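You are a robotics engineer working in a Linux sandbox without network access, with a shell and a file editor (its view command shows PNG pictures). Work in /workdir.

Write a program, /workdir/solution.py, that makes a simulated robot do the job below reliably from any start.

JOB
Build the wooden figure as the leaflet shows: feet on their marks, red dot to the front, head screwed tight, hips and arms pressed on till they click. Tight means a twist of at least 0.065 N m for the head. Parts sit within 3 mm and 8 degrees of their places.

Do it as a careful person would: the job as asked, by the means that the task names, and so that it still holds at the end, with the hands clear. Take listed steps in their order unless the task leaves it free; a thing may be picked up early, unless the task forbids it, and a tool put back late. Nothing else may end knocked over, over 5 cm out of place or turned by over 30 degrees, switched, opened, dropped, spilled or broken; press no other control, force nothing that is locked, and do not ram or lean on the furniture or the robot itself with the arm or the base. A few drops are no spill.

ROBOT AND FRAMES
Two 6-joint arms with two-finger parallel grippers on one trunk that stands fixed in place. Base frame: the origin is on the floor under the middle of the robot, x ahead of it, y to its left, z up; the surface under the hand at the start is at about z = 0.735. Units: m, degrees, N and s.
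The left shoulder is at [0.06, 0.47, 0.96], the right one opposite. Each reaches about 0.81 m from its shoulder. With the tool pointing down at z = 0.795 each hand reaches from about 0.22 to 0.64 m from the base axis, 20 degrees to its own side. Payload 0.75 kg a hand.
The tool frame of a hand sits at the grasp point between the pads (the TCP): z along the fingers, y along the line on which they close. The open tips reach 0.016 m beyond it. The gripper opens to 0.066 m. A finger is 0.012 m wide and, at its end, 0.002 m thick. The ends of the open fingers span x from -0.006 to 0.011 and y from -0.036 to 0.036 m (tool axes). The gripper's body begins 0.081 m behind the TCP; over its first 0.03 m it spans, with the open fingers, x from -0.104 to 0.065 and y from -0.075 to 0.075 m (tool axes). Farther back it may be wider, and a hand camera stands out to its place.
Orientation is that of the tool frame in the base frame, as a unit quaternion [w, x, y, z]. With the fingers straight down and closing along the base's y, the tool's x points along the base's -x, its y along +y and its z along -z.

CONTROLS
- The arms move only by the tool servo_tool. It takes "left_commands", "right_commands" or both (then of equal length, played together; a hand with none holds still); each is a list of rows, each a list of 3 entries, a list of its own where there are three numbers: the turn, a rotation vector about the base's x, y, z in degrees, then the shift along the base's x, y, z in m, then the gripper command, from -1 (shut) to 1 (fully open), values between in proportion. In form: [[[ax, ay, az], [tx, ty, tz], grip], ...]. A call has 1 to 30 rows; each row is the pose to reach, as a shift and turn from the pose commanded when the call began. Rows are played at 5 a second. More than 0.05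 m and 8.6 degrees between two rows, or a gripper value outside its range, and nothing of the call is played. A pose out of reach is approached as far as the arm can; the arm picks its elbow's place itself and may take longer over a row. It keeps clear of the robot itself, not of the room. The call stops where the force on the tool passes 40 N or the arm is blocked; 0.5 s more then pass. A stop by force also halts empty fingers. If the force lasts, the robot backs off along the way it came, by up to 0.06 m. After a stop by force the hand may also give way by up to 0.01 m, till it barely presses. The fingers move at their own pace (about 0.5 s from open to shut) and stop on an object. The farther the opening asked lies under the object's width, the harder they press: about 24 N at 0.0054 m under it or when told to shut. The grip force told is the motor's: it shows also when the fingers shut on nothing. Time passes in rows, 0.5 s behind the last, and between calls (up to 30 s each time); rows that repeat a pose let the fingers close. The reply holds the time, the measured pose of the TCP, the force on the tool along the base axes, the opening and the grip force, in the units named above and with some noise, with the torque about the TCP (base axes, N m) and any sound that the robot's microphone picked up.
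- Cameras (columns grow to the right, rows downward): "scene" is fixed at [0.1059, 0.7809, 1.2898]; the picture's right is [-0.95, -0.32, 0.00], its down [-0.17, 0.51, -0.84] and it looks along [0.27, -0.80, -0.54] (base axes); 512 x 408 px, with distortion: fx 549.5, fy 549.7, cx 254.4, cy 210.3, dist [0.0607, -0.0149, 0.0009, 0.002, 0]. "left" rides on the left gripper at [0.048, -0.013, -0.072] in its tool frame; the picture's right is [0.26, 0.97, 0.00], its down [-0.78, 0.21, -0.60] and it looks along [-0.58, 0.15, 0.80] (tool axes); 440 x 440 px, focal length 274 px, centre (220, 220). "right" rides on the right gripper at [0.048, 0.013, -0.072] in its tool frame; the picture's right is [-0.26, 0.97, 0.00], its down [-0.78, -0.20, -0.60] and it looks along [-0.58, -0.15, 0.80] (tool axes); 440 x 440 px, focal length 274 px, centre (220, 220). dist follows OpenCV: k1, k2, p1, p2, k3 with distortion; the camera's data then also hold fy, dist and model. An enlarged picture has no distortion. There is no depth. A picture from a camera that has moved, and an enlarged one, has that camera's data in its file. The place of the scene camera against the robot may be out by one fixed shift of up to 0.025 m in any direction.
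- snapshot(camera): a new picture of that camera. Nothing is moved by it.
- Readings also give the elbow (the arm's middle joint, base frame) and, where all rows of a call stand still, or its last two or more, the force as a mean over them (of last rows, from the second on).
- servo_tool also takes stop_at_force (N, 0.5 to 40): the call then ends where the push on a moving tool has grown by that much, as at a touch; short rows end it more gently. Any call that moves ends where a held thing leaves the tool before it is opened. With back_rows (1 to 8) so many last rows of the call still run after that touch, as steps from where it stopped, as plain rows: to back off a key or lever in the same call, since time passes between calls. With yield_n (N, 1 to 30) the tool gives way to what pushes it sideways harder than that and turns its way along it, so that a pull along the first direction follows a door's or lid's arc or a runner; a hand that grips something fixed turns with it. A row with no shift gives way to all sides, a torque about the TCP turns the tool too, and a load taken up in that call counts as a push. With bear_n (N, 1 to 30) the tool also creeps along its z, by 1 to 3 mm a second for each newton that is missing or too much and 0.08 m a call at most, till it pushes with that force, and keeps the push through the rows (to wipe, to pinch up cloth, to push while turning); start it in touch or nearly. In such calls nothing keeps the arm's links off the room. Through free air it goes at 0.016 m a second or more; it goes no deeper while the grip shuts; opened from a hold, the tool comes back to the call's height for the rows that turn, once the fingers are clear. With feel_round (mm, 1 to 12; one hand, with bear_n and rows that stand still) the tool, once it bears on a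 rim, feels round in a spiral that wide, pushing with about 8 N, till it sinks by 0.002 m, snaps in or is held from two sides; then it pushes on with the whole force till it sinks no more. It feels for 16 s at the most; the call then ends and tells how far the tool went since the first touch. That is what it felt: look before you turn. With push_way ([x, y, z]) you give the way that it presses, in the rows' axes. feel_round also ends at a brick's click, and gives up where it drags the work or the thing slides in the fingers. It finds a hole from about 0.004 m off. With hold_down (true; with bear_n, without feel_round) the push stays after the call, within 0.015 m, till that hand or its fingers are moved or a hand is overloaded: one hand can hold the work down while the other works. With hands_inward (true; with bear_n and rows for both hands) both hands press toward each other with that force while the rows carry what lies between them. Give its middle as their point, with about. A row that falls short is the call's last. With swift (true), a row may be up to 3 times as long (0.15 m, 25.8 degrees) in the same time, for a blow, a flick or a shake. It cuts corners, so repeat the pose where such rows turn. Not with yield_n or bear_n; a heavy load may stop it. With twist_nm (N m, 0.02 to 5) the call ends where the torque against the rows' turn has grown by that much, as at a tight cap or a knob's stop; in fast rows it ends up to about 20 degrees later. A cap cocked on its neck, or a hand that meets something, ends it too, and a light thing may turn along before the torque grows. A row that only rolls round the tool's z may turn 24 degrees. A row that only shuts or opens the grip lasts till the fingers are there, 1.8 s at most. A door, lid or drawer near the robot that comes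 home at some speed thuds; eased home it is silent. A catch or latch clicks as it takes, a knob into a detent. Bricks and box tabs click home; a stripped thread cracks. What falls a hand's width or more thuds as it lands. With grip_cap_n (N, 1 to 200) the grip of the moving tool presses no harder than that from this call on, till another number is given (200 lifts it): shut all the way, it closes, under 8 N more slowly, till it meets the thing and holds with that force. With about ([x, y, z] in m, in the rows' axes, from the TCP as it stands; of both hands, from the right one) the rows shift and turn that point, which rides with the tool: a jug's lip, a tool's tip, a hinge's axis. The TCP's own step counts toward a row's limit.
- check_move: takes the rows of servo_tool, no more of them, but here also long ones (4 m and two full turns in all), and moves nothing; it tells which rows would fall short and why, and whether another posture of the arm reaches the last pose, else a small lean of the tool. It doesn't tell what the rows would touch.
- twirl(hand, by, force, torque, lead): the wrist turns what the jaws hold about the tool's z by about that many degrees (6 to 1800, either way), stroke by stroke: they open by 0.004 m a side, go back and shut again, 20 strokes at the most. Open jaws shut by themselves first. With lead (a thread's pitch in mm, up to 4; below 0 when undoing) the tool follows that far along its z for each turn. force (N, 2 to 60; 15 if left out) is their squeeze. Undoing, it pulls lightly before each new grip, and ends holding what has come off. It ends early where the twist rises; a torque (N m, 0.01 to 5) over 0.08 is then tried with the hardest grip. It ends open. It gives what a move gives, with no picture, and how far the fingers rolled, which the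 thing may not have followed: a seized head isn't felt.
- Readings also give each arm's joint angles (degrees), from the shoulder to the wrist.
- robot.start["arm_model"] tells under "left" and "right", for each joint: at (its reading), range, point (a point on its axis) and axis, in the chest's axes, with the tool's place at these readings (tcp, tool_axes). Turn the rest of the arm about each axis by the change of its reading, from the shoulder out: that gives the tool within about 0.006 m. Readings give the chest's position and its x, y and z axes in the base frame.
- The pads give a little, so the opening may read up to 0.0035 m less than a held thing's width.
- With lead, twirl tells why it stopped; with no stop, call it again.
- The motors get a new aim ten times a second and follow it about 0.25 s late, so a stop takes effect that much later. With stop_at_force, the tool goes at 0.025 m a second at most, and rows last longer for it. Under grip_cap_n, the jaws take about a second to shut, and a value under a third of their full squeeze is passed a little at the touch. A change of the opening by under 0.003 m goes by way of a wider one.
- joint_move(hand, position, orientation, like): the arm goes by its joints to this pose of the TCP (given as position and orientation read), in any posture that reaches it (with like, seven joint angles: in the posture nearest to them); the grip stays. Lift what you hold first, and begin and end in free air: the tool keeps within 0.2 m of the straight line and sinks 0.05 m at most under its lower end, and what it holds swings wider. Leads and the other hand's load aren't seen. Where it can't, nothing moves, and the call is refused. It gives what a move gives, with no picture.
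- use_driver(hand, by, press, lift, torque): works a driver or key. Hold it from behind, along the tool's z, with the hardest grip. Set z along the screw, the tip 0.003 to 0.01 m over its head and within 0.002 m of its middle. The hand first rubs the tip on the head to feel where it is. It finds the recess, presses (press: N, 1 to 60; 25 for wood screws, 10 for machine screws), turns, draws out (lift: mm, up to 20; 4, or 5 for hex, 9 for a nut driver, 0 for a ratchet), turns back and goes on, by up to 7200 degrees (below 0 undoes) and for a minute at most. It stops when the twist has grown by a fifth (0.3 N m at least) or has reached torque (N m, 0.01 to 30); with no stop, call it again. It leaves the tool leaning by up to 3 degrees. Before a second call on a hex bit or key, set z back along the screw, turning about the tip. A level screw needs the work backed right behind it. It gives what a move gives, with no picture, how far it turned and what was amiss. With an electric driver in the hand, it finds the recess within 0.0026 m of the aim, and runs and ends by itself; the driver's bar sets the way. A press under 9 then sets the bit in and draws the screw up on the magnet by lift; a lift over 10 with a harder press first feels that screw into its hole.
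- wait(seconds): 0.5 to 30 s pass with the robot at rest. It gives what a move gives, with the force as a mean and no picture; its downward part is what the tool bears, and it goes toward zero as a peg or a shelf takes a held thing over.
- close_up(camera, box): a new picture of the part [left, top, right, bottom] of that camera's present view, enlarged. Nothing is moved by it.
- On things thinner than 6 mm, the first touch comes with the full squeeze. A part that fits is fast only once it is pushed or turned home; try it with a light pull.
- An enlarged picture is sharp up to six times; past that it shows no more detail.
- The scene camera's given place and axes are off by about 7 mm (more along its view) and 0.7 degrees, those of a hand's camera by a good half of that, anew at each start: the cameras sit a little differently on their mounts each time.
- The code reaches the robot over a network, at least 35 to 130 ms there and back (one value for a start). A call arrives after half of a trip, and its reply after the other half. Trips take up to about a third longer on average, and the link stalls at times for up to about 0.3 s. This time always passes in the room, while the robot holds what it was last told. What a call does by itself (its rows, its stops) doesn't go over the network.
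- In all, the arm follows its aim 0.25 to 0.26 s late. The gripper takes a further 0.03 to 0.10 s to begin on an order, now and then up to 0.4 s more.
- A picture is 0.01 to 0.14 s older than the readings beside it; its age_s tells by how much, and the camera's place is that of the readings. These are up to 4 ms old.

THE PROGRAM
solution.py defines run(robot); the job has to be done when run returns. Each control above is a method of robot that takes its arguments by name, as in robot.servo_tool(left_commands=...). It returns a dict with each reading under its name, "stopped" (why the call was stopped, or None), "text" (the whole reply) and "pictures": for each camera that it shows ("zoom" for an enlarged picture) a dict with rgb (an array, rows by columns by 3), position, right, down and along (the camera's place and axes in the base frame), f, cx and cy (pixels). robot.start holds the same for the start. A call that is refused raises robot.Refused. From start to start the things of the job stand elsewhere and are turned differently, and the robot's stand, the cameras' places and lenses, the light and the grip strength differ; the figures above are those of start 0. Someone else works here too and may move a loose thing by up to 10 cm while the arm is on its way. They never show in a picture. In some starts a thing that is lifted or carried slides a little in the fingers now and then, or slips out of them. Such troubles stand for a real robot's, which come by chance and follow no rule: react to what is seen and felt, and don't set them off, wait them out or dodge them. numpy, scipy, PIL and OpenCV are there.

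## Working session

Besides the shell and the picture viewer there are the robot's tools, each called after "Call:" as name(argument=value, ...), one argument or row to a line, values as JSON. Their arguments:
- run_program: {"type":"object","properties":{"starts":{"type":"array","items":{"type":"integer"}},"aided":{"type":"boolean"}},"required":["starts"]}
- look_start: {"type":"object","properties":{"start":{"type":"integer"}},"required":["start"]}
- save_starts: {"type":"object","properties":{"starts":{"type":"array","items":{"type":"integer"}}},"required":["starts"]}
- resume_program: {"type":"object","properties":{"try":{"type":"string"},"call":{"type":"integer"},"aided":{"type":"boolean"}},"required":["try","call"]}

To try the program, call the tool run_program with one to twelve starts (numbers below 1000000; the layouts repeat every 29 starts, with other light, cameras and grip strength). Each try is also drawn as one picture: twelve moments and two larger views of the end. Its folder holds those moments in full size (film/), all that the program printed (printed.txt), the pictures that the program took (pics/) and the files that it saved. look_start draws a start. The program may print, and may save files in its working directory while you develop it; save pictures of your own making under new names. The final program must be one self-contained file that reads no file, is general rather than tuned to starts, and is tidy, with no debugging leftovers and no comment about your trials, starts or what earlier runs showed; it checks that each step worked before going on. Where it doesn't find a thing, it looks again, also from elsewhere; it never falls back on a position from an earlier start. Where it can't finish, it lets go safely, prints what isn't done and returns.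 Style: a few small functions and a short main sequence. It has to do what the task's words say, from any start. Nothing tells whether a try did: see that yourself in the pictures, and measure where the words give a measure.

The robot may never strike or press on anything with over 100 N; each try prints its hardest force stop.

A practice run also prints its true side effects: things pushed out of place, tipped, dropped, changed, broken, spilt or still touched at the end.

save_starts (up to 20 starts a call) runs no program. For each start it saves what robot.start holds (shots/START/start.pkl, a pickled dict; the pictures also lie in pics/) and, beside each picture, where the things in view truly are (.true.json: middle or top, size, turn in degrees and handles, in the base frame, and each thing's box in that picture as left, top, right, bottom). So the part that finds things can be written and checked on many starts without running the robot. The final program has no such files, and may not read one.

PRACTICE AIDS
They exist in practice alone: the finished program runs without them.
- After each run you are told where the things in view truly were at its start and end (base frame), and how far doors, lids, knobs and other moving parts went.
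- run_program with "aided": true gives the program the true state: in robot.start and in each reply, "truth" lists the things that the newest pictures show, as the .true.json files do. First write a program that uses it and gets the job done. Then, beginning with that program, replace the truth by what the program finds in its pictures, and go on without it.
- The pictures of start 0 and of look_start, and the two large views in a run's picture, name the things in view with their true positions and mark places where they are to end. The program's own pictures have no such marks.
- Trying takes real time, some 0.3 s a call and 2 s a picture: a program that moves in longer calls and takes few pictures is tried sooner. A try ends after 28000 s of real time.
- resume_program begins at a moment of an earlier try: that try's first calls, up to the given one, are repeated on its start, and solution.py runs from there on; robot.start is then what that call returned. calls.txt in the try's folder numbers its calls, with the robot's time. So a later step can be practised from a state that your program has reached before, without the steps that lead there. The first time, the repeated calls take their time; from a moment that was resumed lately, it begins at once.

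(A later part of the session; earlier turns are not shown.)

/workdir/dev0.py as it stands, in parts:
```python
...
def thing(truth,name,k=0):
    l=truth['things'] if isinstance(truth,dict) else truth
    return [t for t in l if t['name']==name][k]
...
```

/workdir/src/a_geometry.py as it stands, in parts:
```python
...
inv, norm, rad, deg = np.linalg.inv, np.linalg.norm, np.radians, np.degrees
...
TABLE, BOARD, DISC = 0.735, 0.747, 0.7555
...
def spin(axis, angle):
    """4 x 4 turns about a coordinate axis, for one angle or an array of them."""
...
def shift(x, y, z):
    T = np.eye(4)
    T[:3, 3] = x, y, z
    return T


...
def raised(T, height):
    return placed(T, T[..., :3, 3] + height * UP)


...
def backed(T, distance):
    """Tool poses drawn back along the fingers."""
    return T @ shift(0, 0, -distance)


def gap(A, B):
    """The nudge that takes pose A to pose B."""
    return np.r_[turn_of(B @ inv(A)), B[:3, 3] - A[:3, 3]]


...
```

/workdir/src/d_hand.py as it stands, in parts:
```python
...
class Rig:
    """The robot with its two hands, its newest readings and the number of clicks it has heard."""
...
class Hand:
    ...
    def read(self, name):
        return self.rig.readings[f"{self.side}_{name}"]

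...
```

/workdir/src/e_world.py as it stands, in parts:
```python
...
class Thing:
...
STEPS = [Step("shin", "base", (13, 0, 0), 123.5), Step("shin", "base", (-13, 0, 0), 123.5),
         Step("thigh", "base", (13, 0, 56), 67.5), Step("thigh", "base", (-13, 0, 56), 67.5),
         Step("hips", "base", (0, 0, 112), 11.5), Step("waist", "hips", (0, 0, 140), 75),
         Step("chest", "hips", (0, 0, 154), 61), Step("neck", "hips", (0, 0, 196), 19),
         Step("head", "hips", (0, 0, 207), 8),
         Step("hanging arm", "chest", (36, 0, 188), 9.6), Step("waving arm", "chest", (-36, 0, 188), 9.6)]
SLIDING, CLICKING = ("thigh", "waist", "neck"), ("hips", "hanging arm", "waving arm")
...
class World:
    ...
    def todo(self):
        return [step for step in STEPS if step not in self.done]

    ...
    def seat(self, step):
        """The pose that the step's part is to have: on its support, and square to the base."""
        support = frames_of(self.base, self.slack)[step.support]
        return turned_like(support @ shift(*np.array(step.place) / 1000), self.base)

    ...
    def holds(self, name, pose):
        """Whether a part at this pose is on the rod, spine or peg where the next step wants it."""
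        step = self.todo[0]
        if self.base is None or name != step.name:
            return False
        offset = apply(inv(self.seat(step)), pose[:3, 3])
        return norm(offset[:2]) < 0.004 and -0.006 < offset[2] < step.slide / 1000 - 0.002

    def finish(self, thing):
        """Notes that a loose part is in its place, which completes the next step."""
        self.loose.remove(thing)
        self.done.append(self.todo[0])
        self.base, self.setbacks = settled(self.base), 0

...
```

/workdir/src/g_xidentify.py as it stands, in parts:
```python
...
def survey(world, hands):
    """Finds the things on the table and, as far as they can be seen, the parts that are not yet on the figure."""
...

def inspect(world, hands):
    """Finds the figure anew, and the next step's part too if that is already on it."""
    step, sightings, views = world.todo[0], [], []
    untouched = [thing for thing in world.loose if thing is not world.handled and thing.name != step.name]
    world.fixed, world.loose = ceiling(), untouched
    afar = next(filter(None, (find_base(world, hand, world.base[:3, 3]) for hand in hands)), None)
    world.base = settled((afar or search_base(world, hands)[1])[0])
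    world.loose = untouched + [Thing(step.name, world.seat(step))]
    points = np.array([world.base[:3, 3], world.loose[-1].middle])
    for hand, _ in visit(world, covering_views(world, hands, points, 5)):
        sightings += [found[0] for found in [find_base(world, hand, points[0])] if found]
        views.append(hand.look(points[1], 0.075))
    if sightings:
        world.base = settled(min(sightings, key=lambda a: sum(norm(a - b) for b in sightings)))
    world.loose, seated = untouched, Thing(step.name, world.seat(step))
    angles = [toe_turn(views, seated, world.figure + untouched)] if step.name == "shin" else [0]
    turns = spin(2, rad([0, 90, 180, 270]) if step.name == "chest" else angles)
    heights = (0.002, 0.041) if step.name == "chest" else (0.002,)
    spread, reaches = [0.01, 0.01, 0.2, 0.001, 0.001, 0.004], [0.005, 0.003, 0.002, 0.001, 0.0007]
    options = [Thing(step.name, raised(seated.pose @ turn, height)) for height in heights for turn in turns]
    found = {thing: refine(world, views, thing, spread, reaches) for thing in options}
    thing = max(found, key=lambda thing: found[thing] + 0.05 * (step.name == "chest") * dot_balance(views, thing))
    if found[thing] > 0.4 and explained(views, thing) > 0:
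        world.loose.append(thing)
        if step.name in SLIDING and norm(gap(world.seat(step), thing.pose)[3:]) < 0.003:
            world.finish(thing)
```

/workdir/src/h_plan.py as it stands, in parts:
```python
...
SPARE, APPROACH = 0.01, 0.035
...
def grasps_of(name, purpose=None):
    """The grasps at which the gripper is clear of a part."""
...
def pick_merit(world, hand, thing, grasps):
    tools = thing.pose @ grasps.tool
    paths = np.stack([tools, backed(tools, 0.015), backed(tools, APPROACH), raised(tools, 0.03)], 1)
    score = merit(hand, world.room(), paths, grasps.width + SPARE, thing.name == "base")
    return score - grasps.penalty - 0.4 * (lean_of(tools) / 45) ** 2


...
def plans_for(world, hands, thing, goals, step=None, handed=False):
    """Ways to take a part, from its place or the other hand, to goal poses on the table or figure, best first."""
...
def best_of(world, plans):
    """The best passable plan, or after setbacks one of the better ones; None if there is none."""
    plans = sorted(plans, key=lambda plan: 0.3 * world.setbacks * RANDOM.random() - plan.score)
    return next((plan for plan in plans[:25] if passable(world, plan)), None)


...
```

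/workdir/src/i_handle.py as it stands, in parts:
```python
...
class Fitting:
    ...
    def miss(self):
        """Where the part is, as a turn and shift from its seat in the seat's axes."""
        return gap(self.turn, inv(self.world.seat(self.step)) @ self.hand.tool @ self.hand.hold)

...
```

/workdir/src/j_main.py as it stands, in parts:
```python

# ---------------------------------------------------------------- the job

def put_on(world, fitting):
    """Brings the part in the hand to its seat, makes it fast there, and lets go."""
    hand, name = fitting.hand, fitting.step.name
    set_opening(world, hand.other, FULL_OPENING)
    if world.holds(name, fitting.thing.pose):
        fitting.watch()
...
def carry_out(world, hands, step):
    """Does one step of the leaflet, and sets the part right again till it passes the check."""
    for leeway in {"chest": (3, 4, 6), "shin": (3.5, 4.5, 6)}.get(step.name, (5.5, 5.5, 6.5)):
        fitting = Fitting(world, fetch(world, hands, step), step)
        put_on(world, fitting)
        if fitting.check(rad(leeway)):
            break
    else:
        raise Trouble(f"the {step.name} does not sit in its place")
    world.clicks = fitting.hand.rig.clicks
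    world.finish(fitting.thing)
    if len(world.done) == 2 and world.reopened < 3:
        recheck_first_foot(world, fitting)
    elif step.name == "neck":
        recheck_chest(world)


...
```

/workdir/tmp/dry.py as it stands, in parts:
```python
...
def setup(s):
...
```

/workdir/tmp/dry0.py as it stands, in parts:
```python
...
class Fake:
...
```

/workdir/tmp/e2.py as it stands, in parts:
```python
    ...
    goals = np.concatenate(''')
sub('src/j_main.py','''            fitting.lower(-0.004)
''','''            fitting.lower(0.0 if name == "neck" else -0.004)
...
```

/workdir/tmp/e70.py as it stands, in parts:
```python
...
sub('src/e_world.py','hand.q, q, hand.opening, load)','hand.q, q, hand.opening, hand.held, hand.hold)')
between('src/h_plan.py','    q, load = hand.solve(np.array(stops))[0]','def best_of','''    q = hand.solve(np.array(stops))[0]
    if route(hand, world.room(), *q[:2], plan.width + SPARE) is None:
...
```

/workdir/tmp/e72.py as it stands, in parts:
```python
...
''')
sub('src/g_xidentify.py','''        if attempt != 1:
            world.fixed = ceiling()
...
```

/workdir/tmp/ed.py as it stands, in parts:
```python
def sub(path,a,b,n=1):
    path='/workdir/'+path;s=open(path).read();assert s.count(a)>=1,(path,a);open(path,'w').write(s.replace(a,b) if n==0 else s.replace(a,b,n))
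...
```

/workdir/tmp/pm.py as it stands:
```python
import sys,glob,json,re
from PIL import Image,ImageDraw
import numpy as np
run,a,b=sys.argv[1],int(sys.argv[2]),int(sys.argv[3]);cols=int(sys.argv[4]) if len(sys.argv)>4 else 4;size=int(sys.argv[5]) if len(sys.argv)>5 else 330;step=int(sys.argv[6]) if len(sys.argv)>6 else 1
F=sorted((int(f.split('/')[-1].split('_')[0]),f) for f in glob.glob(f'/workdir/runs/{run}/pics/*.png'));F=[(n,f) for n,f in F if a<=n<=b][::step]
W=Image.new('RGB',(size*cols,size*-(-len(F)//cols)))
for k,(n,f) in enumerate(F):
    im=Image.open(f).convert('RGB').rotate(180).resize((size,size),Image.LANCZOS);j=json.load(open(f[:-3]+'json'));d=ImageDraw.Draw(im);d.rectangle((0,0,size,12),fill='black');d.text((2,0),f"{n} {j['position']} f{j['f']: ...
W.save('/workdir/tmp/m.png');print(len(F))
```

```bash
cd /workdir && python3 tmp/pm.py 038_start1013 810 851 5 300 && cat tmp/dry0.py && cat src/c_vision.py | sed -n 1,140p
```

```text
23
exec(open('/workdir/tmp/lib.py').read())
from tools_truth import truth
class Fake:
    class Refused(Exception): pass
    def __init__(s):
        s.start={}
        for side in SIDE:
            T=placed(tool_turn(25*SIDE[side],10),[0.3,-0.38*SIDE[side],1.08]);s.put(s.start,side,T);s.start[side+'_grip_width']=0.066
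    @staticmethod
    def put(d,side,T):
        d[side+'_position']=T[:3,3].tolist();d[side+'_orientation']=np.roll(Rotation.from_matrix(T[:3,:3]).as_quat(),1).tolist()


# ---------------------------------------------------------------- fitting shapes to pictures

TABLE_TINT = np.array([-0.52, 0.005])


def tints(rgb):
    """Warmth and greenness of colours, both independent of the brightness."""
    r, g, b = np.moveaxis(np.log(rgb + 6.0), -1, 0)
    return np.stack([r - b, g - (r + b) / 2], -1)


def soft(x):
    return np.clip(0.5 + x, 0, 1)


def colour_classes(rgb, cast):
    """How much each colour looks like each material, from 0 to 1."""
    warmth, green = np.moveaxis(tints(rgb) - cast, -1, 0)
    light = rgb.max(-1)
    glare, burnt = np.clip((light - 130) / 90, 0, 1), np.clip((light - 240) / 12, 0, 1)
    warm = soft((warmth - 0.2 + 0.2 * glare + 0.15 * burnt) / 0.15) * soft((light - 18) / 12)
    red, cloth = soft((-0.1 - green) / 0.05), soft((green - 0.1 * warmth - 0.15 - 0.03 * burnt) / 0.04)
    yellow = soft((green - 0.022 - 0.025 * abs(warmth) - 0.03 * burnt) / 0.025)
    reddish = np.maximum(warm, soft((warmth + 0.08) / 0.1) * soft((light - 70) / 30))
    brown = reddish * (1 - yellow) * (1 - red) * (1 - burnt)
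    blue = soft((-0.36 - warmth) / 0.12) * soft((light - 24) / 15)
    return {"warm": np.maximum(warm * (1 - burnt * (1 - yellow)), brown), "wood": warm * yellow * (1 - cloth),
            "paper": (1 - warm * yellow) * (1 - brown) * (1 - blue) * soft((light - 130) / 40),
            "shade": soft((warmth + 0.17) / 0.2) * soft((green - 0.02) / 0.05),
            "brown": brown, "red": warm * red, "cloth": warm * cloth, "blue": blue, "black": soft((70 - light) / 40)}


def colour_cast(rgb):
    """How far the table's blue, the bluest thing in a wide picture, is off in it."""
    tint = tints(cv2.GaussianBlur(rgb.astype(np.float32), (0, 0), 1.5))[rgb.max(-1) > 0.5 * np.percentile(rgb, 90)]
    return np.median(tint[tint[:, 0] < np.percentile(tint[:, 0], 6) + 0.12], 0) - TABLE_TINT


class View:
    """A picture with its lens, its camera's pose and colour cast, and the grippers as they stood."""

    def __init__(self, picture, camera, cast, fingers, other_hand):
        self.rgb = np.ascontiguousarray(picture["rgb"])
        self.f, self.centre = picture["f"], np.array([picture["cx"], picture["cy"]]) - 0.5
        self.size = np.array(self.rgb.shape[1::-1])
        self.camera, self.cast, self.fingers, self.other_hand = camera, cast, fingers, other_hand

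    def pixels(self, points):
        return self.project(apply(inv(self.camera), points))

    def bodies(self, things, camera=None):
        """The (shape, pose) of the things and then of the grippers, in the camera's frame."""
        seen = inv(self.camera if camera is None else camera)
        return [(shape, seen @ T) for shape, T in things + self.other_hand] + self.fingers

    def project(self, X):
        return X[..., :2] / np.maximum(X[..., 2:], 0.004) * self.f + self.centre

    def ray(self, uv):
        return unit(np.append((uv - self.centre) / self.f, np.ones(np.shape(uv)[:-1] + (1,)), -1))

    def shows(self, uv, border=2):
        return ((uv > border) & (uv < self.size - 1 - border)).all(-1)

    @cached_property
    def masked(self):
        """The pixels that the grippers or the robot's stand cover."""
        rays = self.ray(np.dstack(np.meshgrid(*map(np.arange, self.size)))) @ self.camera[:3, :3].T
        mask = np.uint8(behind_stand(self.camera[:3, 3], rays))
        for shape, T in self.bodies([]):
            for X in (apply(T, lump.points) for lump in shape):
                if X[:, 2].max() > 0.01 and (X[:, 2].min() > 0 or norm(X, axis=1).min() < 0.08):
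                    paint(mask, self.project(X))
        return cv2.dilate(mask, np.ones((5, 5), np.uint8)) > 0

    def classes(self, *names):
        """Layers that tell how much each pixel looks like each of these materials."""
        look = colour_classes(cv2.GaussianBlur(self.rgb.astype(np.float32), (0, 0), 0.7), self.cast.astype(np.float32))
        return np.stack([look[name] * ~self.masked for name in names], -1)

    @cached_property
    def layers(self):
        return (100 * self.classes("wood", "blue", "brown", "paper", "cloth")).astype(np.uint8)

    @cached_property
    def woodenness(self):
        """From 100 where a pixel shows wood, or shade close to it, to -100 where it shows something else."""
        layers = self.classes("wood", "blue", "brown", "paper", "cloth")
        near = cv2.dilate(layers[..., 0], np.ones((int(0.07 * self.f) | 1,) * 2, np.uint8)) * ~self.masked
        shade = near * np.maximum(1 - layers.sum(2), 0)
        return np.clip(layers @ [100, -100, -100, -70, -70] + 70 * shade, -100, 100).astype(np.int8)

    def sees(self, point):
        uv = self.pixels(point)
        return self.shows(uv, 0.03 * self.f) and not self.masked[int(uv[1]), int(uv[0])]


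def behind_stand(eye, rays):
    """Which rays from an eye above the robot's stand meet its top."""
    ahead, above = STAND[0] - eye[..., 0], eye[..., 2] - STAND[1]
    return (ahead > 0) & (rays[..., 2] < 0) & (rays[..., 0] * above < -rays[..., 2] * ahead)


def sample(image, uv, border=cv2.BORDER_CONSTANT):
    return cv2.remap(image, uv.astype(np.float32), None, cv2.INTER_LINEAR, borderMode=border)


def paint(image, uv, value=1):
    """Fills the convex hull of the points."""
    cv2.fillConvexPoly(image, cv2.convexHull(np.rint(np.clip(uv, -9000, 9000) * 8).astype(np.int32)), value, shift=3)


def outline(view, lump, T, spacing):
    """Points of a lump that lie on its outline in the picture, with the outward normals there."""
    uv = view.project(apply(T, lump.points))
    first = cv2.convexHull(uv.astype(np.float32), returnPoints=False)[:, 0]
    second = np.roll(first, -1)
    side = uv[second] - uv[first]
    length = norm(side, axis=1) + 1e-9
    run = np.cumsum(length)
    at = np.arange(spacing / 2, run[-1], max(spacing, run[-1] / 400))
    k = np.searchsorted(run, at)
    back = ((run[k] - at) / length[k])[:, None]
    return lump.points[first[k]] * back + lump.points[second[k]] * (1 - back), unit(side[k, ::-1] * [1, -1])


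def hidden(X, lump, T):
    """Which points (camera frame) lie behind a lump at the pose T."""
    normals = lump.planes[:, :3] @ T[:3, :3].T
    start, rate = lump.planes[:, 3] - normals @ T[:3, 3] - 0.0004, X @ normals.T
    t = -start / np.where(abs(rate) < 1e-9, 1e-9, rate)
    enter, leave = np.where(rate < 0, t, 0).max(1), np.where(rate > 0, t, 9).min(1)
    return (enter < leave) & (enter < 1)


def visible_edges(view, bodies, spacing):
    """Rows of (body, material, point, normal) for the outlines that nothing hides or blends with."""
    cover = {kind: np.zeros(view.size[::-1], np.uint8) for kind in MATERIALS}
```

View /workdir/tmp/m.png

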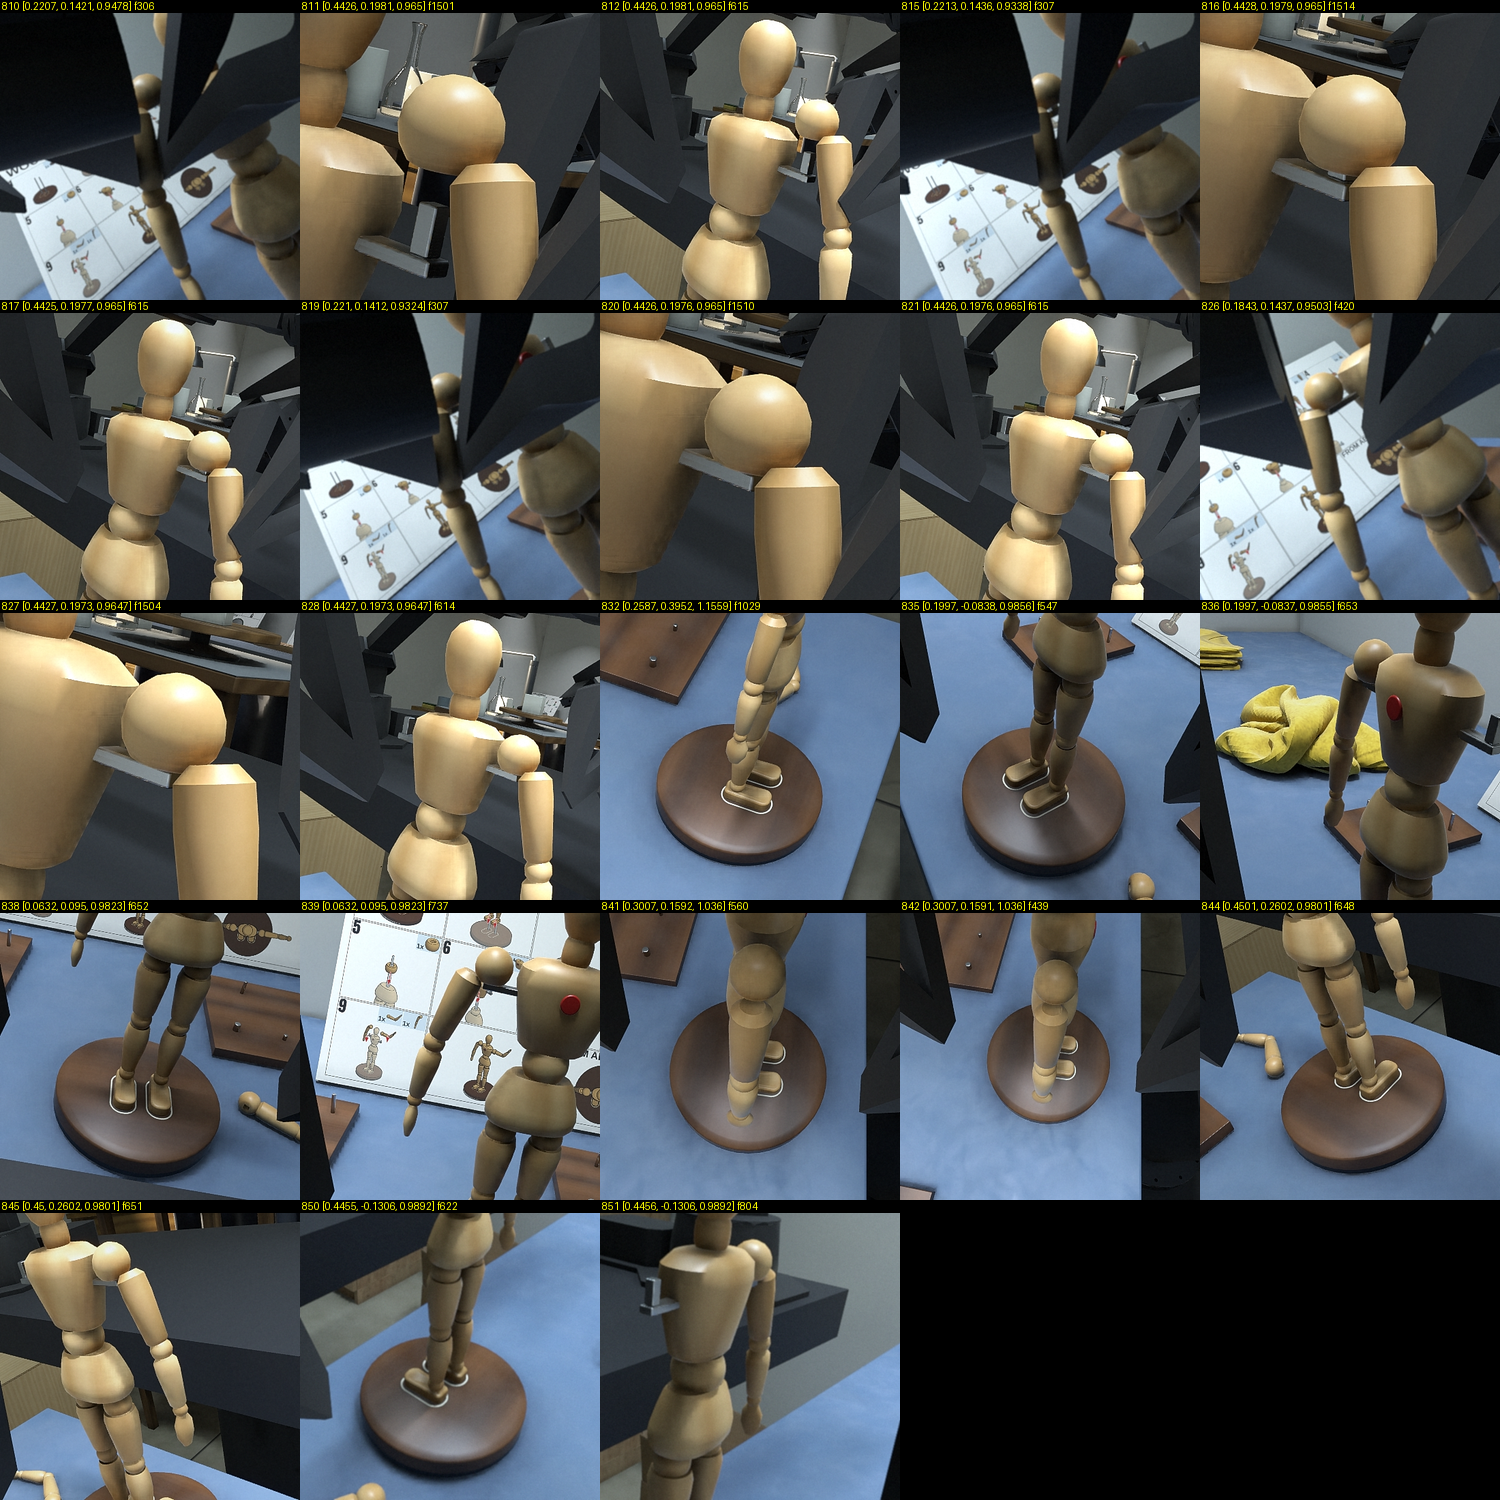

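```bash
cd /workdir && cat tmp/lib.py | head -40; cat build.py; cat tmp/ed.py; cat src/d_hand.py; grep -n "def find_base" -A32 src/f_calibrate.py; grep -n "def confirm_base" -A20 src/f_calibrate.py
```

```text
import glob,pickle,sys
exec(''.join(open(f).read() for f in sorted(glob.glob('/workdir/src/*.py'))))
np.set_printoptions(precision=2,suppress=True,linewidth=200)
def load(path):
    data,truth=pickle.load(open(path,'rb'))[:2];views=[]
    for side,d,poses in data:
        v=View.__new__(View);v.__dict__.update(d)
        if v.f<280: v.cast=colour_cast(v.rgb)
        v.fingers=list(zip(PLAIN_FINGERS,poses[:2]));v.other_hand=[(s,v.camera@T) for s,T in zip(PLAIN_FINGERS+[GRIPPER_BODY],poses[2:])];views.append(v)
    return views,truth
def sheet(ims,cols,scale=1,path='/workdir/tmp/m.png'):
    ims=[cv2.resize(np.ascontiguousarray(i),None,fx=scale,fy=scale,interpolation=cv2.INTER_AREA) for i in ims];ims+=[ims[0]*0]*(-len(ims)%cols)
    cv2.imwrite(path,np.vstack([np.hstack(ims[k:k+cols]) for k in range(0,len(ims),cols)])[...,::-1])
exec(open('/workdir/dev/common.py').read().split('def fdebug')[0].split("def tr(name)")[1].split('\n',3)[3])
STARTS=(0,1,3,4,5,6,11,13,18,19,21)
def tworld(truth):
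    w=World();truth_world(w,truth);return w
def overlay(view,bodies,step=5):
    im=view.rgb.copy()
    for r in visible_edges(view,bodies,step):
        u=view.project(apply(bodies[int(r[0])][1],r[2:5]));cv2.circle(im,tuple(np.rint(u*8).astype(int)),7,[(0,255,0),(255,0,255),(255,0,0),(0,255,255),(255,0,0)][int(r[1])],-1,cv2.LINE_AA,3)
    return im[::-1,::-1].copy()
import glob,sys
src=''.join(open(f).read() for f in sorted(glob.glob('/workdir/src/*.py')))
if len(sys.argv)>1: src+='\n\n'+open('/workdir/dev/common.py').read()+'\n\n'+open(f'/workdir/dev/{sys.argv[1]}.py').read()
open('/workdir/solution.py','w').write(src);compile(src,'solution.py','exec');print(len(src.splitlines()),'lines')
def sub(path,a,b,n=1):
    path='/workdir/'+path;s=open(path).read();assert s.count(a)>=1,(path,a);open(path,'w').write(s.replace(a,b) if n==0 else s.replace(a,b,n))
def between(path,a,b,new):
    path='/workdir/'+path;s=open(path).read();i=s.index(a);j=len(s) if b is None else s.index(b,i+1);open(path,'w').write(s[:i]+new+s[j:])


# ---------------------------------------------------------------- the robot

FULL_OPENING = 0.066
BACKLASH = rad([0.15, 0.65, 0.3, 0.05, 0.05, 0.05])
PLAIN_FINGERS = [untraced(finger) for finger in FINGERS]


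class Trouble(Exception):
    """A step has not worked, but another attempt may."""


class Rig:
    """The robot with its two hands, its newest readings and the number of clicks it has heard."""

    def __init__(self, robot):
        self.robot, self.readings, self.clicks = robot, dict(robot.start), 0
        self.hands = [Hand(self, side) for side in SIDE]

    def call(self, control, **arguments):
        try:
            reply = getattr(self.robot, control)(**arguments)
        except self.robot.Refused as refusal:
            raise Trouble(f"{control} was refused: {refusal}")
        self.readings.update(reply)
        self.clicks += bool(re.search("heard:.*(snap|click)", reply["text"]))
        return reply


class Hand:
    """One arm. Poses are true ones: the readings corrected by the calibration."""

    def __init__(self, rig, side):
        self.rig, self.side = rig, side
        self.offsets, self.stand, self.mount = np.zeros(6), np.eye(4), camera_mount(side)
        self.cast, self.lag, self.grip = np.array([0.1, 0.0]), np.zeros(6), 1.0
        self.held, self.hold, self.command = None, None, self.reading

    def read(self, name):
        return self.rig.readings[f"{self.side}_{name}"]

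    @property
    def other(self):
        return self.rig.hands[self is self.rig.hands[0]]

    @property
    def opening(self):
        return self.read("grip_width")

    @property
    def reading(self):
        T = shift(*self.read("position"))
        T[:3, :3] = Rotation.from_quat(np.roll(self.read("orientation"), -1)).as_matrix()
        return T

    @property
    def q(self):
        return joints(self.side, self.reading)[0]

    @property
    def tool(self):
        return self.tool_at(self.q)

    def tool_at(self, q):
        return self.stand @ links(self.side, q + self.offsets)[2]

    def solve(self, T):
        return joints(self.side, inv(self.stand) @ T, self.offsets)

    def rows(self, aims):
        """Rows of servo_tool that lead from the present joint angles through the aims."""
        lead = wrap(joints(self.side, self.command)[0] - self.q)
        return [gap(self.command, T) for T in links(self.side, np.asarray(aims) + lead)[2]]

    def servo(self, rows, **options):
        commands = [[deg(row[:3]).tolist(), row[3:].tolist(), self.grip] for row in rows]
        reply = self.rig.call("servo_tool", **{self.side + "_commands": commands}, **options)
        cut_short = reply["stopped"] or "out of reach" in reply["text"]
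        self.command = self.reading if cut_short else nudge(self.command, rows[-1])
        return reply

    def take_command(self):
        """Commands the pose that is read, so that the commanded pose is known from here on."""
        self.command = self.reading
        self.rig.call("joint_move", hand=self.side, position=list(self.read("position")),
                      orientation=list(self.read("orientation")), like=list(self.read("joint angles")))

    def roll(self, angle, step, **options):
        """Turns the last joint alone by the angle, so many degrees a row."""
        angles = np.linspace(0, angle, int(abs(angle) / rad(step)) + 2)[1:]
        return self.servo([np.r_[self.command[:3, 2] * a, 0, 0, 0] for a in np.r_[angles, angle, angle]], **options)

    def spaced(self, corners, step, angle):
        """Joint angles along straight joint moves through the corners, in steps of limited size."""
        path = []
        for a, b in itertools.pairwise(corners):
            T = links(self.side, np.linspace(a, b, 7))[2]
            far = norm(np.diff(T[:, :3, 3], axis=0), axis=1).max() * 6 / step
            wide = max(norm(turn_of(T[1:] @ inv(T[:-1])), axis=1).max() * 6, abs(b - a).max() / 1.5) / rad(angle)
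            path += list(np.linspace(a, b, int(max(far, wide)) + 2)[1:])

    def play(self, path, touching=False, slow=False):
        """Follows joint angles, leading each joint by the play that its friction causes.

        Friction alone can trip the force limit of a stretched arm, so a path in free air goes on slowly after a stop,
        as long as it makes headway.
        """
        while len(path):
            start, lag, aims = self.q, self.lag, [self.q]
            for q, step in zip(path[:24], np.diff(np.vstack([start, path[:24]]), axis=0)):
                lag = np.clip(lag + 5 * step, -BACKLASH, BACKLASH)
                aims.append(q + lag - self.lag)
            aims = self.spaced(aims, 0.046, 8)[:29]
            stopped = self.servo(self.rows(np.vstack([aims, aims[-1]])))["stopped"]
            self.lag = self.lag + aims[-1] - self.q
            if stopped or not touching:
                self.lag = np.clip(self.lag, -BACKLASH, BACKLASH)
            if stopped and (touching or "force" not in stopped or slow and norm(self.q - start) < 0.04):
                raise Trouble(f"the {self.side} hand was stopped: {stopped}")
            if stopped:
                rest = path[norm(path[:24] - self.q, axis=1).argmin():]
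                return self.play(self.spaced([self.q, *rest], 0.008, 2), slow=True)
            path = path[24:]

    def straight(self, q, goal, step):
        """Joint angles that lead the tool from where it is at q straight to a pose; None if the arm cannot follow."""
        start = self.tool_at(q)
        way = gap(start, goal)
        count = int(max(norm(way[3:]) / step, norm(way[:3]) / (8 * step))) + 1
        path, room = self.solve(np.array([nudge(start, way * k / count) for k in range(1, count + 1)]))
        return path if room.min() > -rad(4) and abs(np.diff(np.vstack([q, path]), axis=0)).max() < 1 else None

    def line(self, goal, step=0.012, touching=False):
        """Moves the tool straight to a pose."""
        path = self.straight(self.q, goal, step)
        if path is None:
            raise Trouble(f"the {self.side} hand cannot reach that far")
        self.play(path, touching)

    def settle(self, goal, within=0.001, attempts=4):
        """Repeats small corrections till the tool rests near the pose; gives the distance that is left."""
        for attempt in range(attempts + 1):
            miss = gap(self.tool, goal)
            miss = np.hypot(norm(miss[3:]), 0.05 * norm(miss[:3]))
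            if miss < within or attempt == attempts:
                return miss
            self.line(goal)

    def open_to(self, width):
        self.grip = float(np.clip(2 * width / FULL_OPENING - 1, -1, 1))
        self.servo(np.zeros((4, 6)))

    def gripper(self, T, fingers=PLAIN_FINGERS):
        """The (shape, pose) of the fingers of this hand with its tool at T."""
        return [(shape, T @ shift(0, s * self.opening / 2, 0)) for shape, s in zip(fingers, (1, -1))]

    def look(self, point=None, radius=0.0):
        """A picture of the whole view, or one enlarged to the ball of that radius about a point."""
        if point is None:
            reply = self.rig.call("snapshot", camera=self.side)
        else:
            X = apply(inv(self.tool @ self.mount), point)
            half = float(np.clip(274 * radius / max(X[2], 0.01), 37, 220))
            u, v = np.clip(220 + 274 * X[:2] / max(X[2], 0.01), half, 440 - half).tolist()
            reply = self.rig.call("close_up", camera=self.side, box=[u - half, v - half, u + half, v + half])
        picture = next(iter(reply["pictures"].values()))
        camera = self.tool @ self.mount
        if point is None:
            self.cast = colour_cast(picture["rgb"])
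        other = self.other.gripper(self.other.tool, FINGERS) + [(GRIPPER_BODY, self.other.tool)]
        return View(picture, camera, self.cast, self.gripper(inv(self.mount)), other)

    def aimed(self, point, turns, distance, dip=0.0):
        """Tool poses with the given turns whose camera sees the point so many degrees off the fingertips."""
        sight = np.stack([0 * dip, -np.sin(rad(dip)), np.cos(rad(dip))], -1) * np.asarray(distance)[..., None]
        return placed(turns, point - (turns[..., :3, :3] @ apply(self.mount, sight)[..., None])[..., 0])
61:def find_base(world, hand, expected=None):
62-    """Searches the hand's present view for the base; gives its pose and the information of the fit."""
63-    centres = [] if expected is None else [expected]
64-    for search in range(2):
65-        for centre in centres:
66-            sighting = sight_base(hand.look(centre + 0.035 * UP, 0.105), centre, world.built_shape())
67-            if sighting:
68-                return sighting
69-        centres = [] if search else disc_candidates(hand.look())
70-
71-
72-def confirm_base(world, hand):
73-    """Makes sure from afar that the base has not been moved; one picture tells its bearing better than its distance."""
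74-    found = find_base(world, hand, world.base[:3, 3])
75-    if found:
76-        pose, eye = found[0], (hand.tool @ hand.mount)[:3, 3]
77-        pose = placed(pose, eye + (pose[:3, 3] - eye) * (world.base[2, 3] - eye[2]) / (pose[2, 3] - eye[2]))
78-        if norm(gap(world.base, pose)[3:5]) > 0.015 or abs(pose[:3, 0] @ world.base[:3, 1]) > 0.17:
79-            world.base = settled(pose)
80-            raise Trouble("the base has been moved")
81-
82-
83-def calibrate_camera(hand):
84-    """Finds how the camera sits on the gripper from the outline of the open fingers."""
85-    view = hand.look()
86-    nominal = camera_mount(hand.side)
87-    result = fit([view], lambda x: [hand.gripper(inv(nudge(nominal, x)), FINGERS)], [0.008] * 3 + [0.005] * 3,
88-                 [0.01, 0.008, 0.006, 0.004, 0.003, 0.002, 0.001, 0.0005])
89-    hand.mount = nudge(nominal, result.x)
90-    return hand.mount, np.linalg.cholesky(result.information).T
91-
92-
93-Sighting = namedtuple("Sighting", "hand q seen weights")
72:def confirm_base(world, hand):
73-    """Makes sure from afar that the base has not been moved; one picture tells its bearing better than its distance."""
74-    found = find_base(world, hand, world.base[:3, 3])
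75-    if found:
76-        pose, eye = found[0], (hand.tool @ hand.mount)[:3, 3]
77-        pose = placed(pose, eye + (pose[:3, 3] - eye) * (world.base[2, 3] - eye[2]) / (pose[2, 3] - eye[2]))
78-        if norm(gap(world.base, pose)[3:5]) > 0.015 or abs(pose[:3, 0] @ world.base[:3, 1]) > 0.17:
79-            world.base = settled(pose)
80-            raise Trouble("the base has been moved")
81-
82-
83-def calibrate_camera(hand):
84-    """Finds how the camera sits on the gripper from the outline of the open fingers."""
85-    view = hand.look()
86-    nominal = camera_mount(hand.side)
87-    result = fit([view], lambda x: [hand.gripper(inv(nudge(nominal, x)), FINGERS)], [0.008] * 3 + [0.005] * 3,
88-                 [0.01, 0.008, 0.006, 0.004, 0.003, 0.002, 0.001, 0.0005])
89-    hand.mount = nudge(nominal, result.x)
90-    return hand.mount, np.linalg.cholesky(result.information).T
91-
92-
```

```bash
cd /workdir && grep -h "check " runs/0{25,27,31,34}_start*/log.txt | grep -E "arm miss" | sed -E 's/TRUE.*(han\([^)]*\)).*/\1/' | cut -c1-150 | head -70
```

```text
[1059 1410s cpu108] check OK hanging arm miss [-0.41 -0.3   1.29  0.31 -0.1  -0.8 ] han(48,-1,144 y0 t0)
[1110 1464s cpu112] check OK waving arm miss [ 0.1  -0.14  1.51  0.11 -0.16 -0.08] han(48,-2,144 y0 t0)
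[734 1001s cpu60] check OK hanging arm miss [-0.4   0.09  0.3   0.42 -0.34 -0.15] han(47,0,144 y-1 t0)
[787 1057s cpu63] check OK waving arm miss [-0.87  0.13 -0.29  0.09 -0.16  0.  ] han(48,0,144 y-1 t0)
[689 867s cpu65] check OK hanging arm miss [ 1.15  0.03  0.35 -0.15 -0.56  0.09] han(47,2,144 y4 t0)
[746 940s cpu67] check OK waving arm miss [-0.16  0.27 -0.04 -0.28  0.53 -0.14] han(47,2,144 y4 t0)
[723 930s cpu65] check OK hanging arm miss [-0.63 -0.09  0.54  0.66  0.05 -0.29] han(47,1,144 y0 t0)
[777 979s cpu68] check OK waving arm miss [-0.6  -0.05 -0.58 -0.38 -0.89 -0.39] han(47,1,144 y0 t0)
[782 1054s cpu98] check OK hanging arm miss [ 1.02  0.1   0.39  1.26 -0.31  0.11] han(48,-0,144 y2 t0)
[836 1109s cpu101] check OK waving arm miss [0.25 0.07 0.71 0.95 0.33 0.08] han(48,-0,144 y2 t0)
[691 869s cpu61] check OK hanging arm miss [ 0.37  0.58 -0.05  0.92  1.41 -0.4 ] han(49,1,144 y3 t0)
[743 922s cpu64] check OK waving arm miss [-0.18  0.47 -0.36  0.07 -0.11 -0.15] han(48,1,144 y2 t0)
[702 957s cpu128] check OK hanging arm miss [ 0.14  0.06 -0.18  0.71  0.5  -0.32] han(48,1,144 y1 t0)
[759 1018s cpu134] check OK waving arm miss [ 0.27  0.48 -0.05 -0.11 -0.02 -0.14] han(48,-2,144 y1 t0)
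[742 1068s cpu145] check OK hanging arm miss [ 0.82 -0.3   0.55 -0.6  -0.62 -0.11] han(48,-2,144 y3 t0)
[794 1127s cpu150] check OK waving arm miss [-0.23  0.44  0.29  0.61  0.96  0.26] han(47,-1,144 y3 t0)
[724 948s cpu111] check OK hanging arm miss [-0.56 -0.11  0.22  0.14  0.05  0.12] han(47,-1,144 y-2 t0)
[778 1016s cpu115] check OK waving arm miss [-0.66 -0.1  -1.18 -0.16 -1.31 -0.75] han(47,-1,144 y-2 t0)
[859 1200s cpu148] check OK hanging arm miss [ 1.65  0.43 -0.92  0.59  0.83 -0.16] han(48,1,144 y2 t0)
[905 1249s cpu153] check OK waving arm miss [-0.24 -0.11 -0.39  0.05 -0.44 -0.18] han(48,1,144 y2 t0)
[669 846s cpu135] check OK hanging arm miss [ 0.69 -0.27 -0.29  0.36  0.09  0.13] han(48,2,144 y3 t0)
[723 918s cpu139] check OK waving arm miss [ 0.17  0.27  0.95  0.01  0.66 -0.04] han(48,2,144 y3 t0)
[697 902s cpu102] check OK hanging arm miss [ 0.67  0.15 -0.41  0.03 -0.47  0.11] han(48,1,144 y2 t0)
[803 999s cpu111] check OK waving arm miss [-0.4   0.45 -0.29  0.09  0.29 -0.11] han(47,1,144 y2 t0)
[744 979s cpu101] check OK hanging arm miss [ 0.89  0.21 -0.34  0.3   0.53 -0.15] han(47,2,144 y3 t0)
[796 1033s cpu107] check OK waving arm miss [ 1.15  0.37 -0.19 -0.05  0.27 -0.09] han(47,2,144 y2 t0)
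[849 1256s cpu157] check OK hanging arm miss [ 0.1  -0.27 -0.31 -0.18 -0.1  -0.58] han(48,0,144 y-1 t0)
[898 1313s cpu161] check OK waving arm miss [ 0.45  0.57  0.87 -0.02 -0.66 -0.  ] han(48,0,144 y-1 t0)
[822 1231s cpu137] check OK hanging arm miss [ 0.61 -0.   -0.33  0.49  0.89  0.12] han(48,2,144 y3 t0)
[868 1290s cpu143] check OK waving arm miss [ 0.38  0.38  2.42 -0.23 -0.57 -0.33] han(48,2,144 y3 t0)
[790 1065s cpu137] check OK hanging arm miss [ 0.74 -0.02 -0.61 -0.46 -0.09  0.07] han(48,-1,144 y0 t0)
[837 1117s cpu143] check OK waving arm miss [ 1.01  0.52  0.43  0.09 -0.23 -0.22] han(48,-1,144 y0 t0)
[834 1181s cpu130] check OK hanging arm miss [ 1.05 -0.25  0.1  -0.47  0.01  0.03] han(48,-0,144 y1 t0)
[883 1236s cpu135] check OK waving arm miss [ 0.05  0.13 -0.05  0.08 -0.15 -0.12] han(48,-0,144 y1 t0)
[736 963s cpu141] check OK hanging arm miss [ 1.05 -0.15  0.3   0.33  0.7   0.09] han(48,2,144 y4 t0)
[789 1022s cpu147] check OK waving arm miss [ 0.45  0.3   0.82  0.19  0.36 -0.04] han(48,2,144 y4 t0)
[661 878s cpu102] check OK hanging arm miss [-0.86 -0.29  0.91 -0.24  0.1  -0.02] han(47,1,144 y0 t0)
[717 935s cpu107] check OK waving arm miss [ 0.65  0.46 -0.22 -0.   -0.44 -0.29] han(47,1,144 y0 t0)
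[659 887s cpu92] check OK hanging arm miss [ 0.5   0.13 -0.17  0.08  0.33 -0.17] han(48,0,144 y2 t0)
[707 943s cpu98] check OK waving arm miss [ 0.42  0.56 -0.36 -0.21 -0.06 -0.13] han(48,0,144 y2 t0)
[1070 1554s cpu195] check OK hanging arm miss [ 0.44 -1.05 -1.15 -1.6  -0.74  0.76] han(48,-5,144 y-1 t0)
[1121 1611s cpu199] check OK waving arm miss [-0.3   0.31  0.5   0.08  0.63 -0.03] han(48,-5,144 y-1 t0)
```

```bash
cd /workdir && cat > tmp/rg.py <<'EOF'
__name__='x'
exec(open('/workdir/tmp/dry.py').read())
for pos,yaw in [((.313,.057),-88),((.347,-.045),-90),((.384,.082),-84),((.302,.082),-92),((.321,-.029),-88)]:
  o=[]
  for k in range(11):
    rig=Rig(Fake());H=rig.hands;w=setup(27);w.loose=[];w.base=shift(*pos,DISC)@spin(2,rad(yaw+180));w.done=STEPS[:k]
    step=w.todo[0];t=Thing(step.name,w.seat(step));w.loose=[t]
    P=plans_for(w,H,t,w.seat(step)[None],step);b=best_of(w,P)
    g=grasps_of(t.name);n=[int(((pick_merit(w,h,t,g)>-np.inf)&(g.penalty<1)).sum()) for h in H]
    o.append(f"{step.name[:3]}:{n}/{len(P)}/{'%.1f'%b.score if b else None}")
  print(pos,*o,flush=True)
EOF
timeout 500 python3 tmp/rg.py
```

```text
(0.313, 0.057) shi:[287, 108]/12/4.6 shi:[164, 187]/12/4.6 thi:[389, 180]/12/4.7 thi:[165, 191]/12/4.6 hip:[118, 86]/12/4.5 wai:[633, 361]/12/4.4 che:[35, 29]/12/4.6 nec:[218, 110]/12/3.8 hea:[685, 384]/6/4.7 han:[0, 0]/0/None wav:[196, 199]/12/2.7
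(0.347, -0.045) shi:[227, 194]/12/4.5 shi:[76, 237]/12/4.6 thi:[298, 284]/12/4.6 thi:[89, 236]/12/4.6 hip:[84, 107]/12/4.4 wai:[362, 590]/12/4.3 che:[30, 34]/12/4.5 nec:[97, 198]/12/3.7 hea:[382, 636]/6/4.5 han:[0, 0]/0/None wav:[106, 227]/12/2.7
(0.384, 0.082) shi:[306, 74]/12/4.6 shi:[160, 136]/12/4.5 thi:[394, 113]/12/4.7 thi:[150, 140]/12/4.6 hip:[112, 68]/12/4.5 wai:[618, 257]/12/4.3 che:[35, 27]/12/4.5 nec:[209, 65]/12/3.7 hea:[669, 283]/6/4.6 han:[0, 0]/0/None wav:[177, 151]/12/2.7
(0.302, 0.082) shi:[295, 85]/12/4.6 shi:[185, 179]/12/4.6 thi:[409, 156]/12/4.7 thi:[190, 179]/12/4.7 hip:[124, 78]/12/4.5 wai:[673, 323]/12/4.4 che:[37, 27]/12/4.6 nec:[238, 91]/12/3.8 hea:[727, 360]/6/4.7 han:[0, 0]/0/None wav:[225, 182]/12/2.7
(0.321, -0.029) shi:[244, 184]/12/4.6 shi:[94, 229]/12/4.6 thi:[323, 274]/12/4.6 thi:[103, 229]/12/4.6 hip:[94, 107]/12/4.4 wai:[463, 579]/12/4.3 che:[29, 33]/12/4.5 nec:[131, 197]/12/3.7 hea:[469, 625]/6/4.5 han:[0, 0]/0/None wav:[118, 233]/12/2.7
```

```bash
cd /workdir && grep -h "check OFF" runs/0{2[1-9],3[0-6]}_start*/log.txt | cut -c1-90 | awk '{print $6,$7}' | sort | uniq -c; head -3 runs/035_start36/log.txt runs/036_start73/log.txt; tail -2 runs/035_start36/log.txt runs/036_start73/log.txt | cut -c1-200; ls -la --time-style=full-iso runs/036_start73/*.pkl runs/035_start36/*.pkl; cat dev/full.py; ls dev; ls runs/034_start73/*.pkl; head -3 runs/036_start73/calls.txt
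mkdir -p bak/ctx13_before && cp src/*.py bak/ctx13_before/
python3 - <<'EOF'
import sys;sys.path.insert(0,'/workdir/tmp')
from ed import sub
sub('src/h_plan.py','''    tools = thing.pose @ grasps.tool
    paths = np.stack([tools, backed(tools, 0.015), backed(tools, APPROACH), raised(tools, 0.03)], 1)
''','''    tools, lift = thing.pose @ grasps.tool, 0.0 if world.holds(thing.name, thing.pose) else 0.03
    paths = np.stack([tools, backed(tools, 0.015), backed(tools, APPROACH), raised(tools, lift)], 1)
''')
sub('src/g_xidentify.py','''        if step.name in SLIDING and norm(gap(world.seat(step), thing.pose)[3:]) < 0.003:
            world.finish(thing)
''','''        miss, clicks = gap(world.seat(step), thing.pose), hands[0].rig.clicks
        fast = step.name in CLICKING and clicks > world.clicks and abs(miss[2]) < rad(6.5)
        if (fast or step.name in SLIDING) and norm(miss[3:]) < 0.003:
            world.clicks = clicks
            world.finish(thing)
''')
sub('src/j_main.py','''# ---------------------------------------------------------------- the job

''','''# ---------------------------------------------------------------- the job

# How many degrees a part may be turned at each attempt to set it right; one that has clicked is inspected instead.
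LEEWAYS = {"chest": (3, 4, 6), "shin": (3.5, 4.5, 6), **dict.fromkeys(CLICKING, (5.5,))}


''')
sub('src/j_main.py','''{"chest": (3, 4, 6), "shin": (3.5, 4.5, 6)}.get(step.name''','''LEEWAYS.get(step.name''')
sub('src/j_main.py','''        inspect(world, hands)
    survey(world, hands)
''','''        inspect(world, hands)
    if world.todo:
        survey(world, hands)
''')
EOF
diff -r bak/ctx13_before src; timeout 300 python3 tmp/rg.py
```

```text
      1 chest miss
      9 shin miss
==> runs/035_start36/log.txt <==
[207 297s cpu1] RESUME /workdir/runs/034_start36/ck_0207_clear.pkl
[207 297s cpu1] CHECKPOINT clear 207
[216 316s cpu2] set_down at [ 0.29 -0.03  0.73] miss

==> runs/036_start73/log.txt <==
[907 1257s cpu1] RESUME /workdir/runs/034_start73/ck_0907_step8.pkl
[907 1257s cpu1] CHECKPOINT step7 907
[907 1257s cpu2] best_of chest left score 4.55 at [0.38 0.1  0.93] lean 20->20 goal [0.38 0.1  0.91]
-rw-r--r-- 1 agent agent 1662734 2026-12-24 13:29:45.596120993 +0000 runs/035_start36/ck_0207_clear.pkl
-rw-r--r-- 1 agent agent 1651511 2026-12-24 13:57:44.506467052 +0000 runs/036_start73/ck_0907_step7.pkl
-rw-r--r-- 1 agent agent 1651371 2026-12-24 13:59:03.671290834 +0000 runs/036_start73/ck_0939_step8.pkl
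-rw-r--r-- 1 agent agent 1651311 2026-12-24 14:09:31.673335112 +0000 runs/036_start73/ck_1051_step9.pkl
-rw-r--r-- 1 agent agent 1651130 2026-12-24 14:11:16.322968014 +0000 runs/036_start73/ck_1102_step10.pkl
-rw-r--r-- 1 agent agent 1650940 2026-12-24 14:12:51.892756608 +0000 runs/036_start73/ck_1162_clear.pkl
a1.py
base.py
cal.py
common.py
fr.py
full.py
h1.py
h2.py
h3.py
sv.py
t1.py
runs/034_start73/ck_0046_survey.pkl
runs/034_start73/ck_0161_shift.pkl
runs/034_start73/ck_0207_step0.pkl
runs/034_start73/ck_0251_step1.pkl
runs/034_start73/ck_0347_clear.pkl
runs/034_start73/ck_0374_survey.pkl
runs/034_start73/ck_0398_step1.pkl
runs/034_start73/ck_0428_step2.pkl
runs/034_start73/ck_0473_step3.pkl
runs/034_start73/ck_0515_step4.pkl
runs/034_start73/ck_0559_clear.pkl
runs/034_start73/ck_0559_step5.pkl
runs/034_start73/ck_0582_survey.pkl
runs/034_start73/ck_0653_step5.pkl
runs/034_start73/ck_0719_step6.pkl
runs/034_start73/ck_0767_step7.pkl
runs/034_start73/ck_0775_clear.pkl
runs/034_start73/ck_0797_survey.pkl
runs/034_start73/ck_0857_step7.pkl
runs/034_start73/ck_0907_step8.pkl
runs/034_start73/ck_1023_step9.pkl
runs/034_start73/ck_1070_step10.pkl
runs/034_start73/ck_1121_clear.pkl
runs/034_start73/survey_0161.pkl
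1 0.8 s joint_move
2 1.6 s joint_move
3 1.8 s snapshot
diff -r bak/ctx13_before/g_xidentify.py src/g_xidentify.py
253c253,256
<         if step.name in SLIDING and norm(gap(world.seat(step), thing.pose)[3:]) < 0.003:
---
>         miss, clicks = gap(world.seat(step), thing.pose), hands[0].rig.clicks
>         fast = step.name in CLICKING and clicks > world.clicks and abs(miss[2]) < rad(6.5)
>         if (fast or step.name in SLIDING) and norm(miss[3:]) < 0.003:
>             world.clicks = clicks
diff -r bak/ctx13_before/h_plan.py src/h_plan.py
98,99c98,99
<     tools = thing.pose @ grasps.tool
<     paths = np.stack([tools, backed(tools, 0.015), backed(tools, APPROACH), raised(tools, 0.03)], 1)
---
>     tools, lift = thing.pose @ grasps.tool, 0.0 if world.holds(thing.name, thing.pose) else 0.03
>     paths = np.stack([tools, backed(tools, 0.015), backed(tools, APPROACH), raised(tools, lift)], 1)
diff -r bak/ctx13_before/j_main.py src/j_main.py
4a5,8
> # How many degrees a part may be turned at each attempt to set it right; one that has clicked is inspected instead.
> LEEWAYS = {"chest": (3, 4, 6), "shin": (3.5, 4.5, 6), **dict.fromkeys(CLICKING, (5.5,))}
> 
> 
44c48
<     for leeway in {"chest": (3, 4, 6), "shin": (3.5, 4.5, 6)}.get(step.name, (5.5, 5.5, 6.5)):
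---
>     for leeway in LEEWAYS.get(step.name, (5.5, 5.5, 6.5)):
72c76,77
<     survey(world, hands)
---
>     if world.todo:
>         survey(world, hands)
(0.313, 0.057) shi:[288, 108]/12/4.6 shi:[164, 187]/12/4.6 thi:[389, 180]/12/4.7 thi:[165, 193]/12/4.6 hip:[118, 86]/12/4.5 wai:[633, 365]/12/4.4 che:[36, 30]/12/4.6 nec:[218, 112]/12/3.8 hea:[689, 399]/6/4.7 han:[130, 83]/12/3.1 wav:[219, 240]/12/2.7
(0.347, -0.045) shi:[227, 194]/12/4.6 shi:[76, 237]/12/4.6 thi:[298, 284]/12/4.6 thi:[89, 238]/12/4.6 hip:[85, 107]/12/4.4 wai:[365, 590]/12/4.3 che:[31, 35]/12/4.5 nec:[103, 199]/12/3.7 hea:[388, 642]/6/4.5 han:[108, 108]/12/3.1 wav:[117, 277]/12/2.7
(0.384, 0.082) shi:[307, 74]/12/4.6 shi:[160, 141]/12/4.5 thi:[396, 118]/12/4.7 thi:[150, 150]/12/4.6 hip:[112, 75]/12/4.5 wai:[618, 277]/12/4.3 che:[36, 28]/12/4.5 nec:[210, 71]/12/3.7 hea:[675, 316]/6/4.6 han:[132, 64]/12/3.1 wav:[197, 172]/12/2.7
(0.302, 0.082) shi:[296, 87]/12/4.6 shi:[185, 179]/12/4.6 thi:[410, 159]/12/4.7 thi:[190, 179]/12/4.7 hip:[124, 78]/12/4.5 wai:[673, 335]/12/4.4 che:[38, 29]/12/4.6 nec:[238, 93]/12/3.8 hea:[733, 372]/6/4.7 han:[128, 38]/12/3.1 wav:[252, 229]/12/2.7
(0.321, -0.029) shi:[248, 184]/12/4.6 shi:[96, 229]/12/4.6 thi:[325, 274]/12/4.6 thi:[103, 230]/12/4.6 hip:[94, 107]/12/4.4 wai:[467, 579]/12/4.3 che:[30, 34]/12/4.5 nec:[132, 198]/12/3.7 hea:[473, 631]/6/4.5 han:[100, 100]/12/3.1 wav:[130, 287]/12/2.7tail: option used in invalid context -- 2
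```

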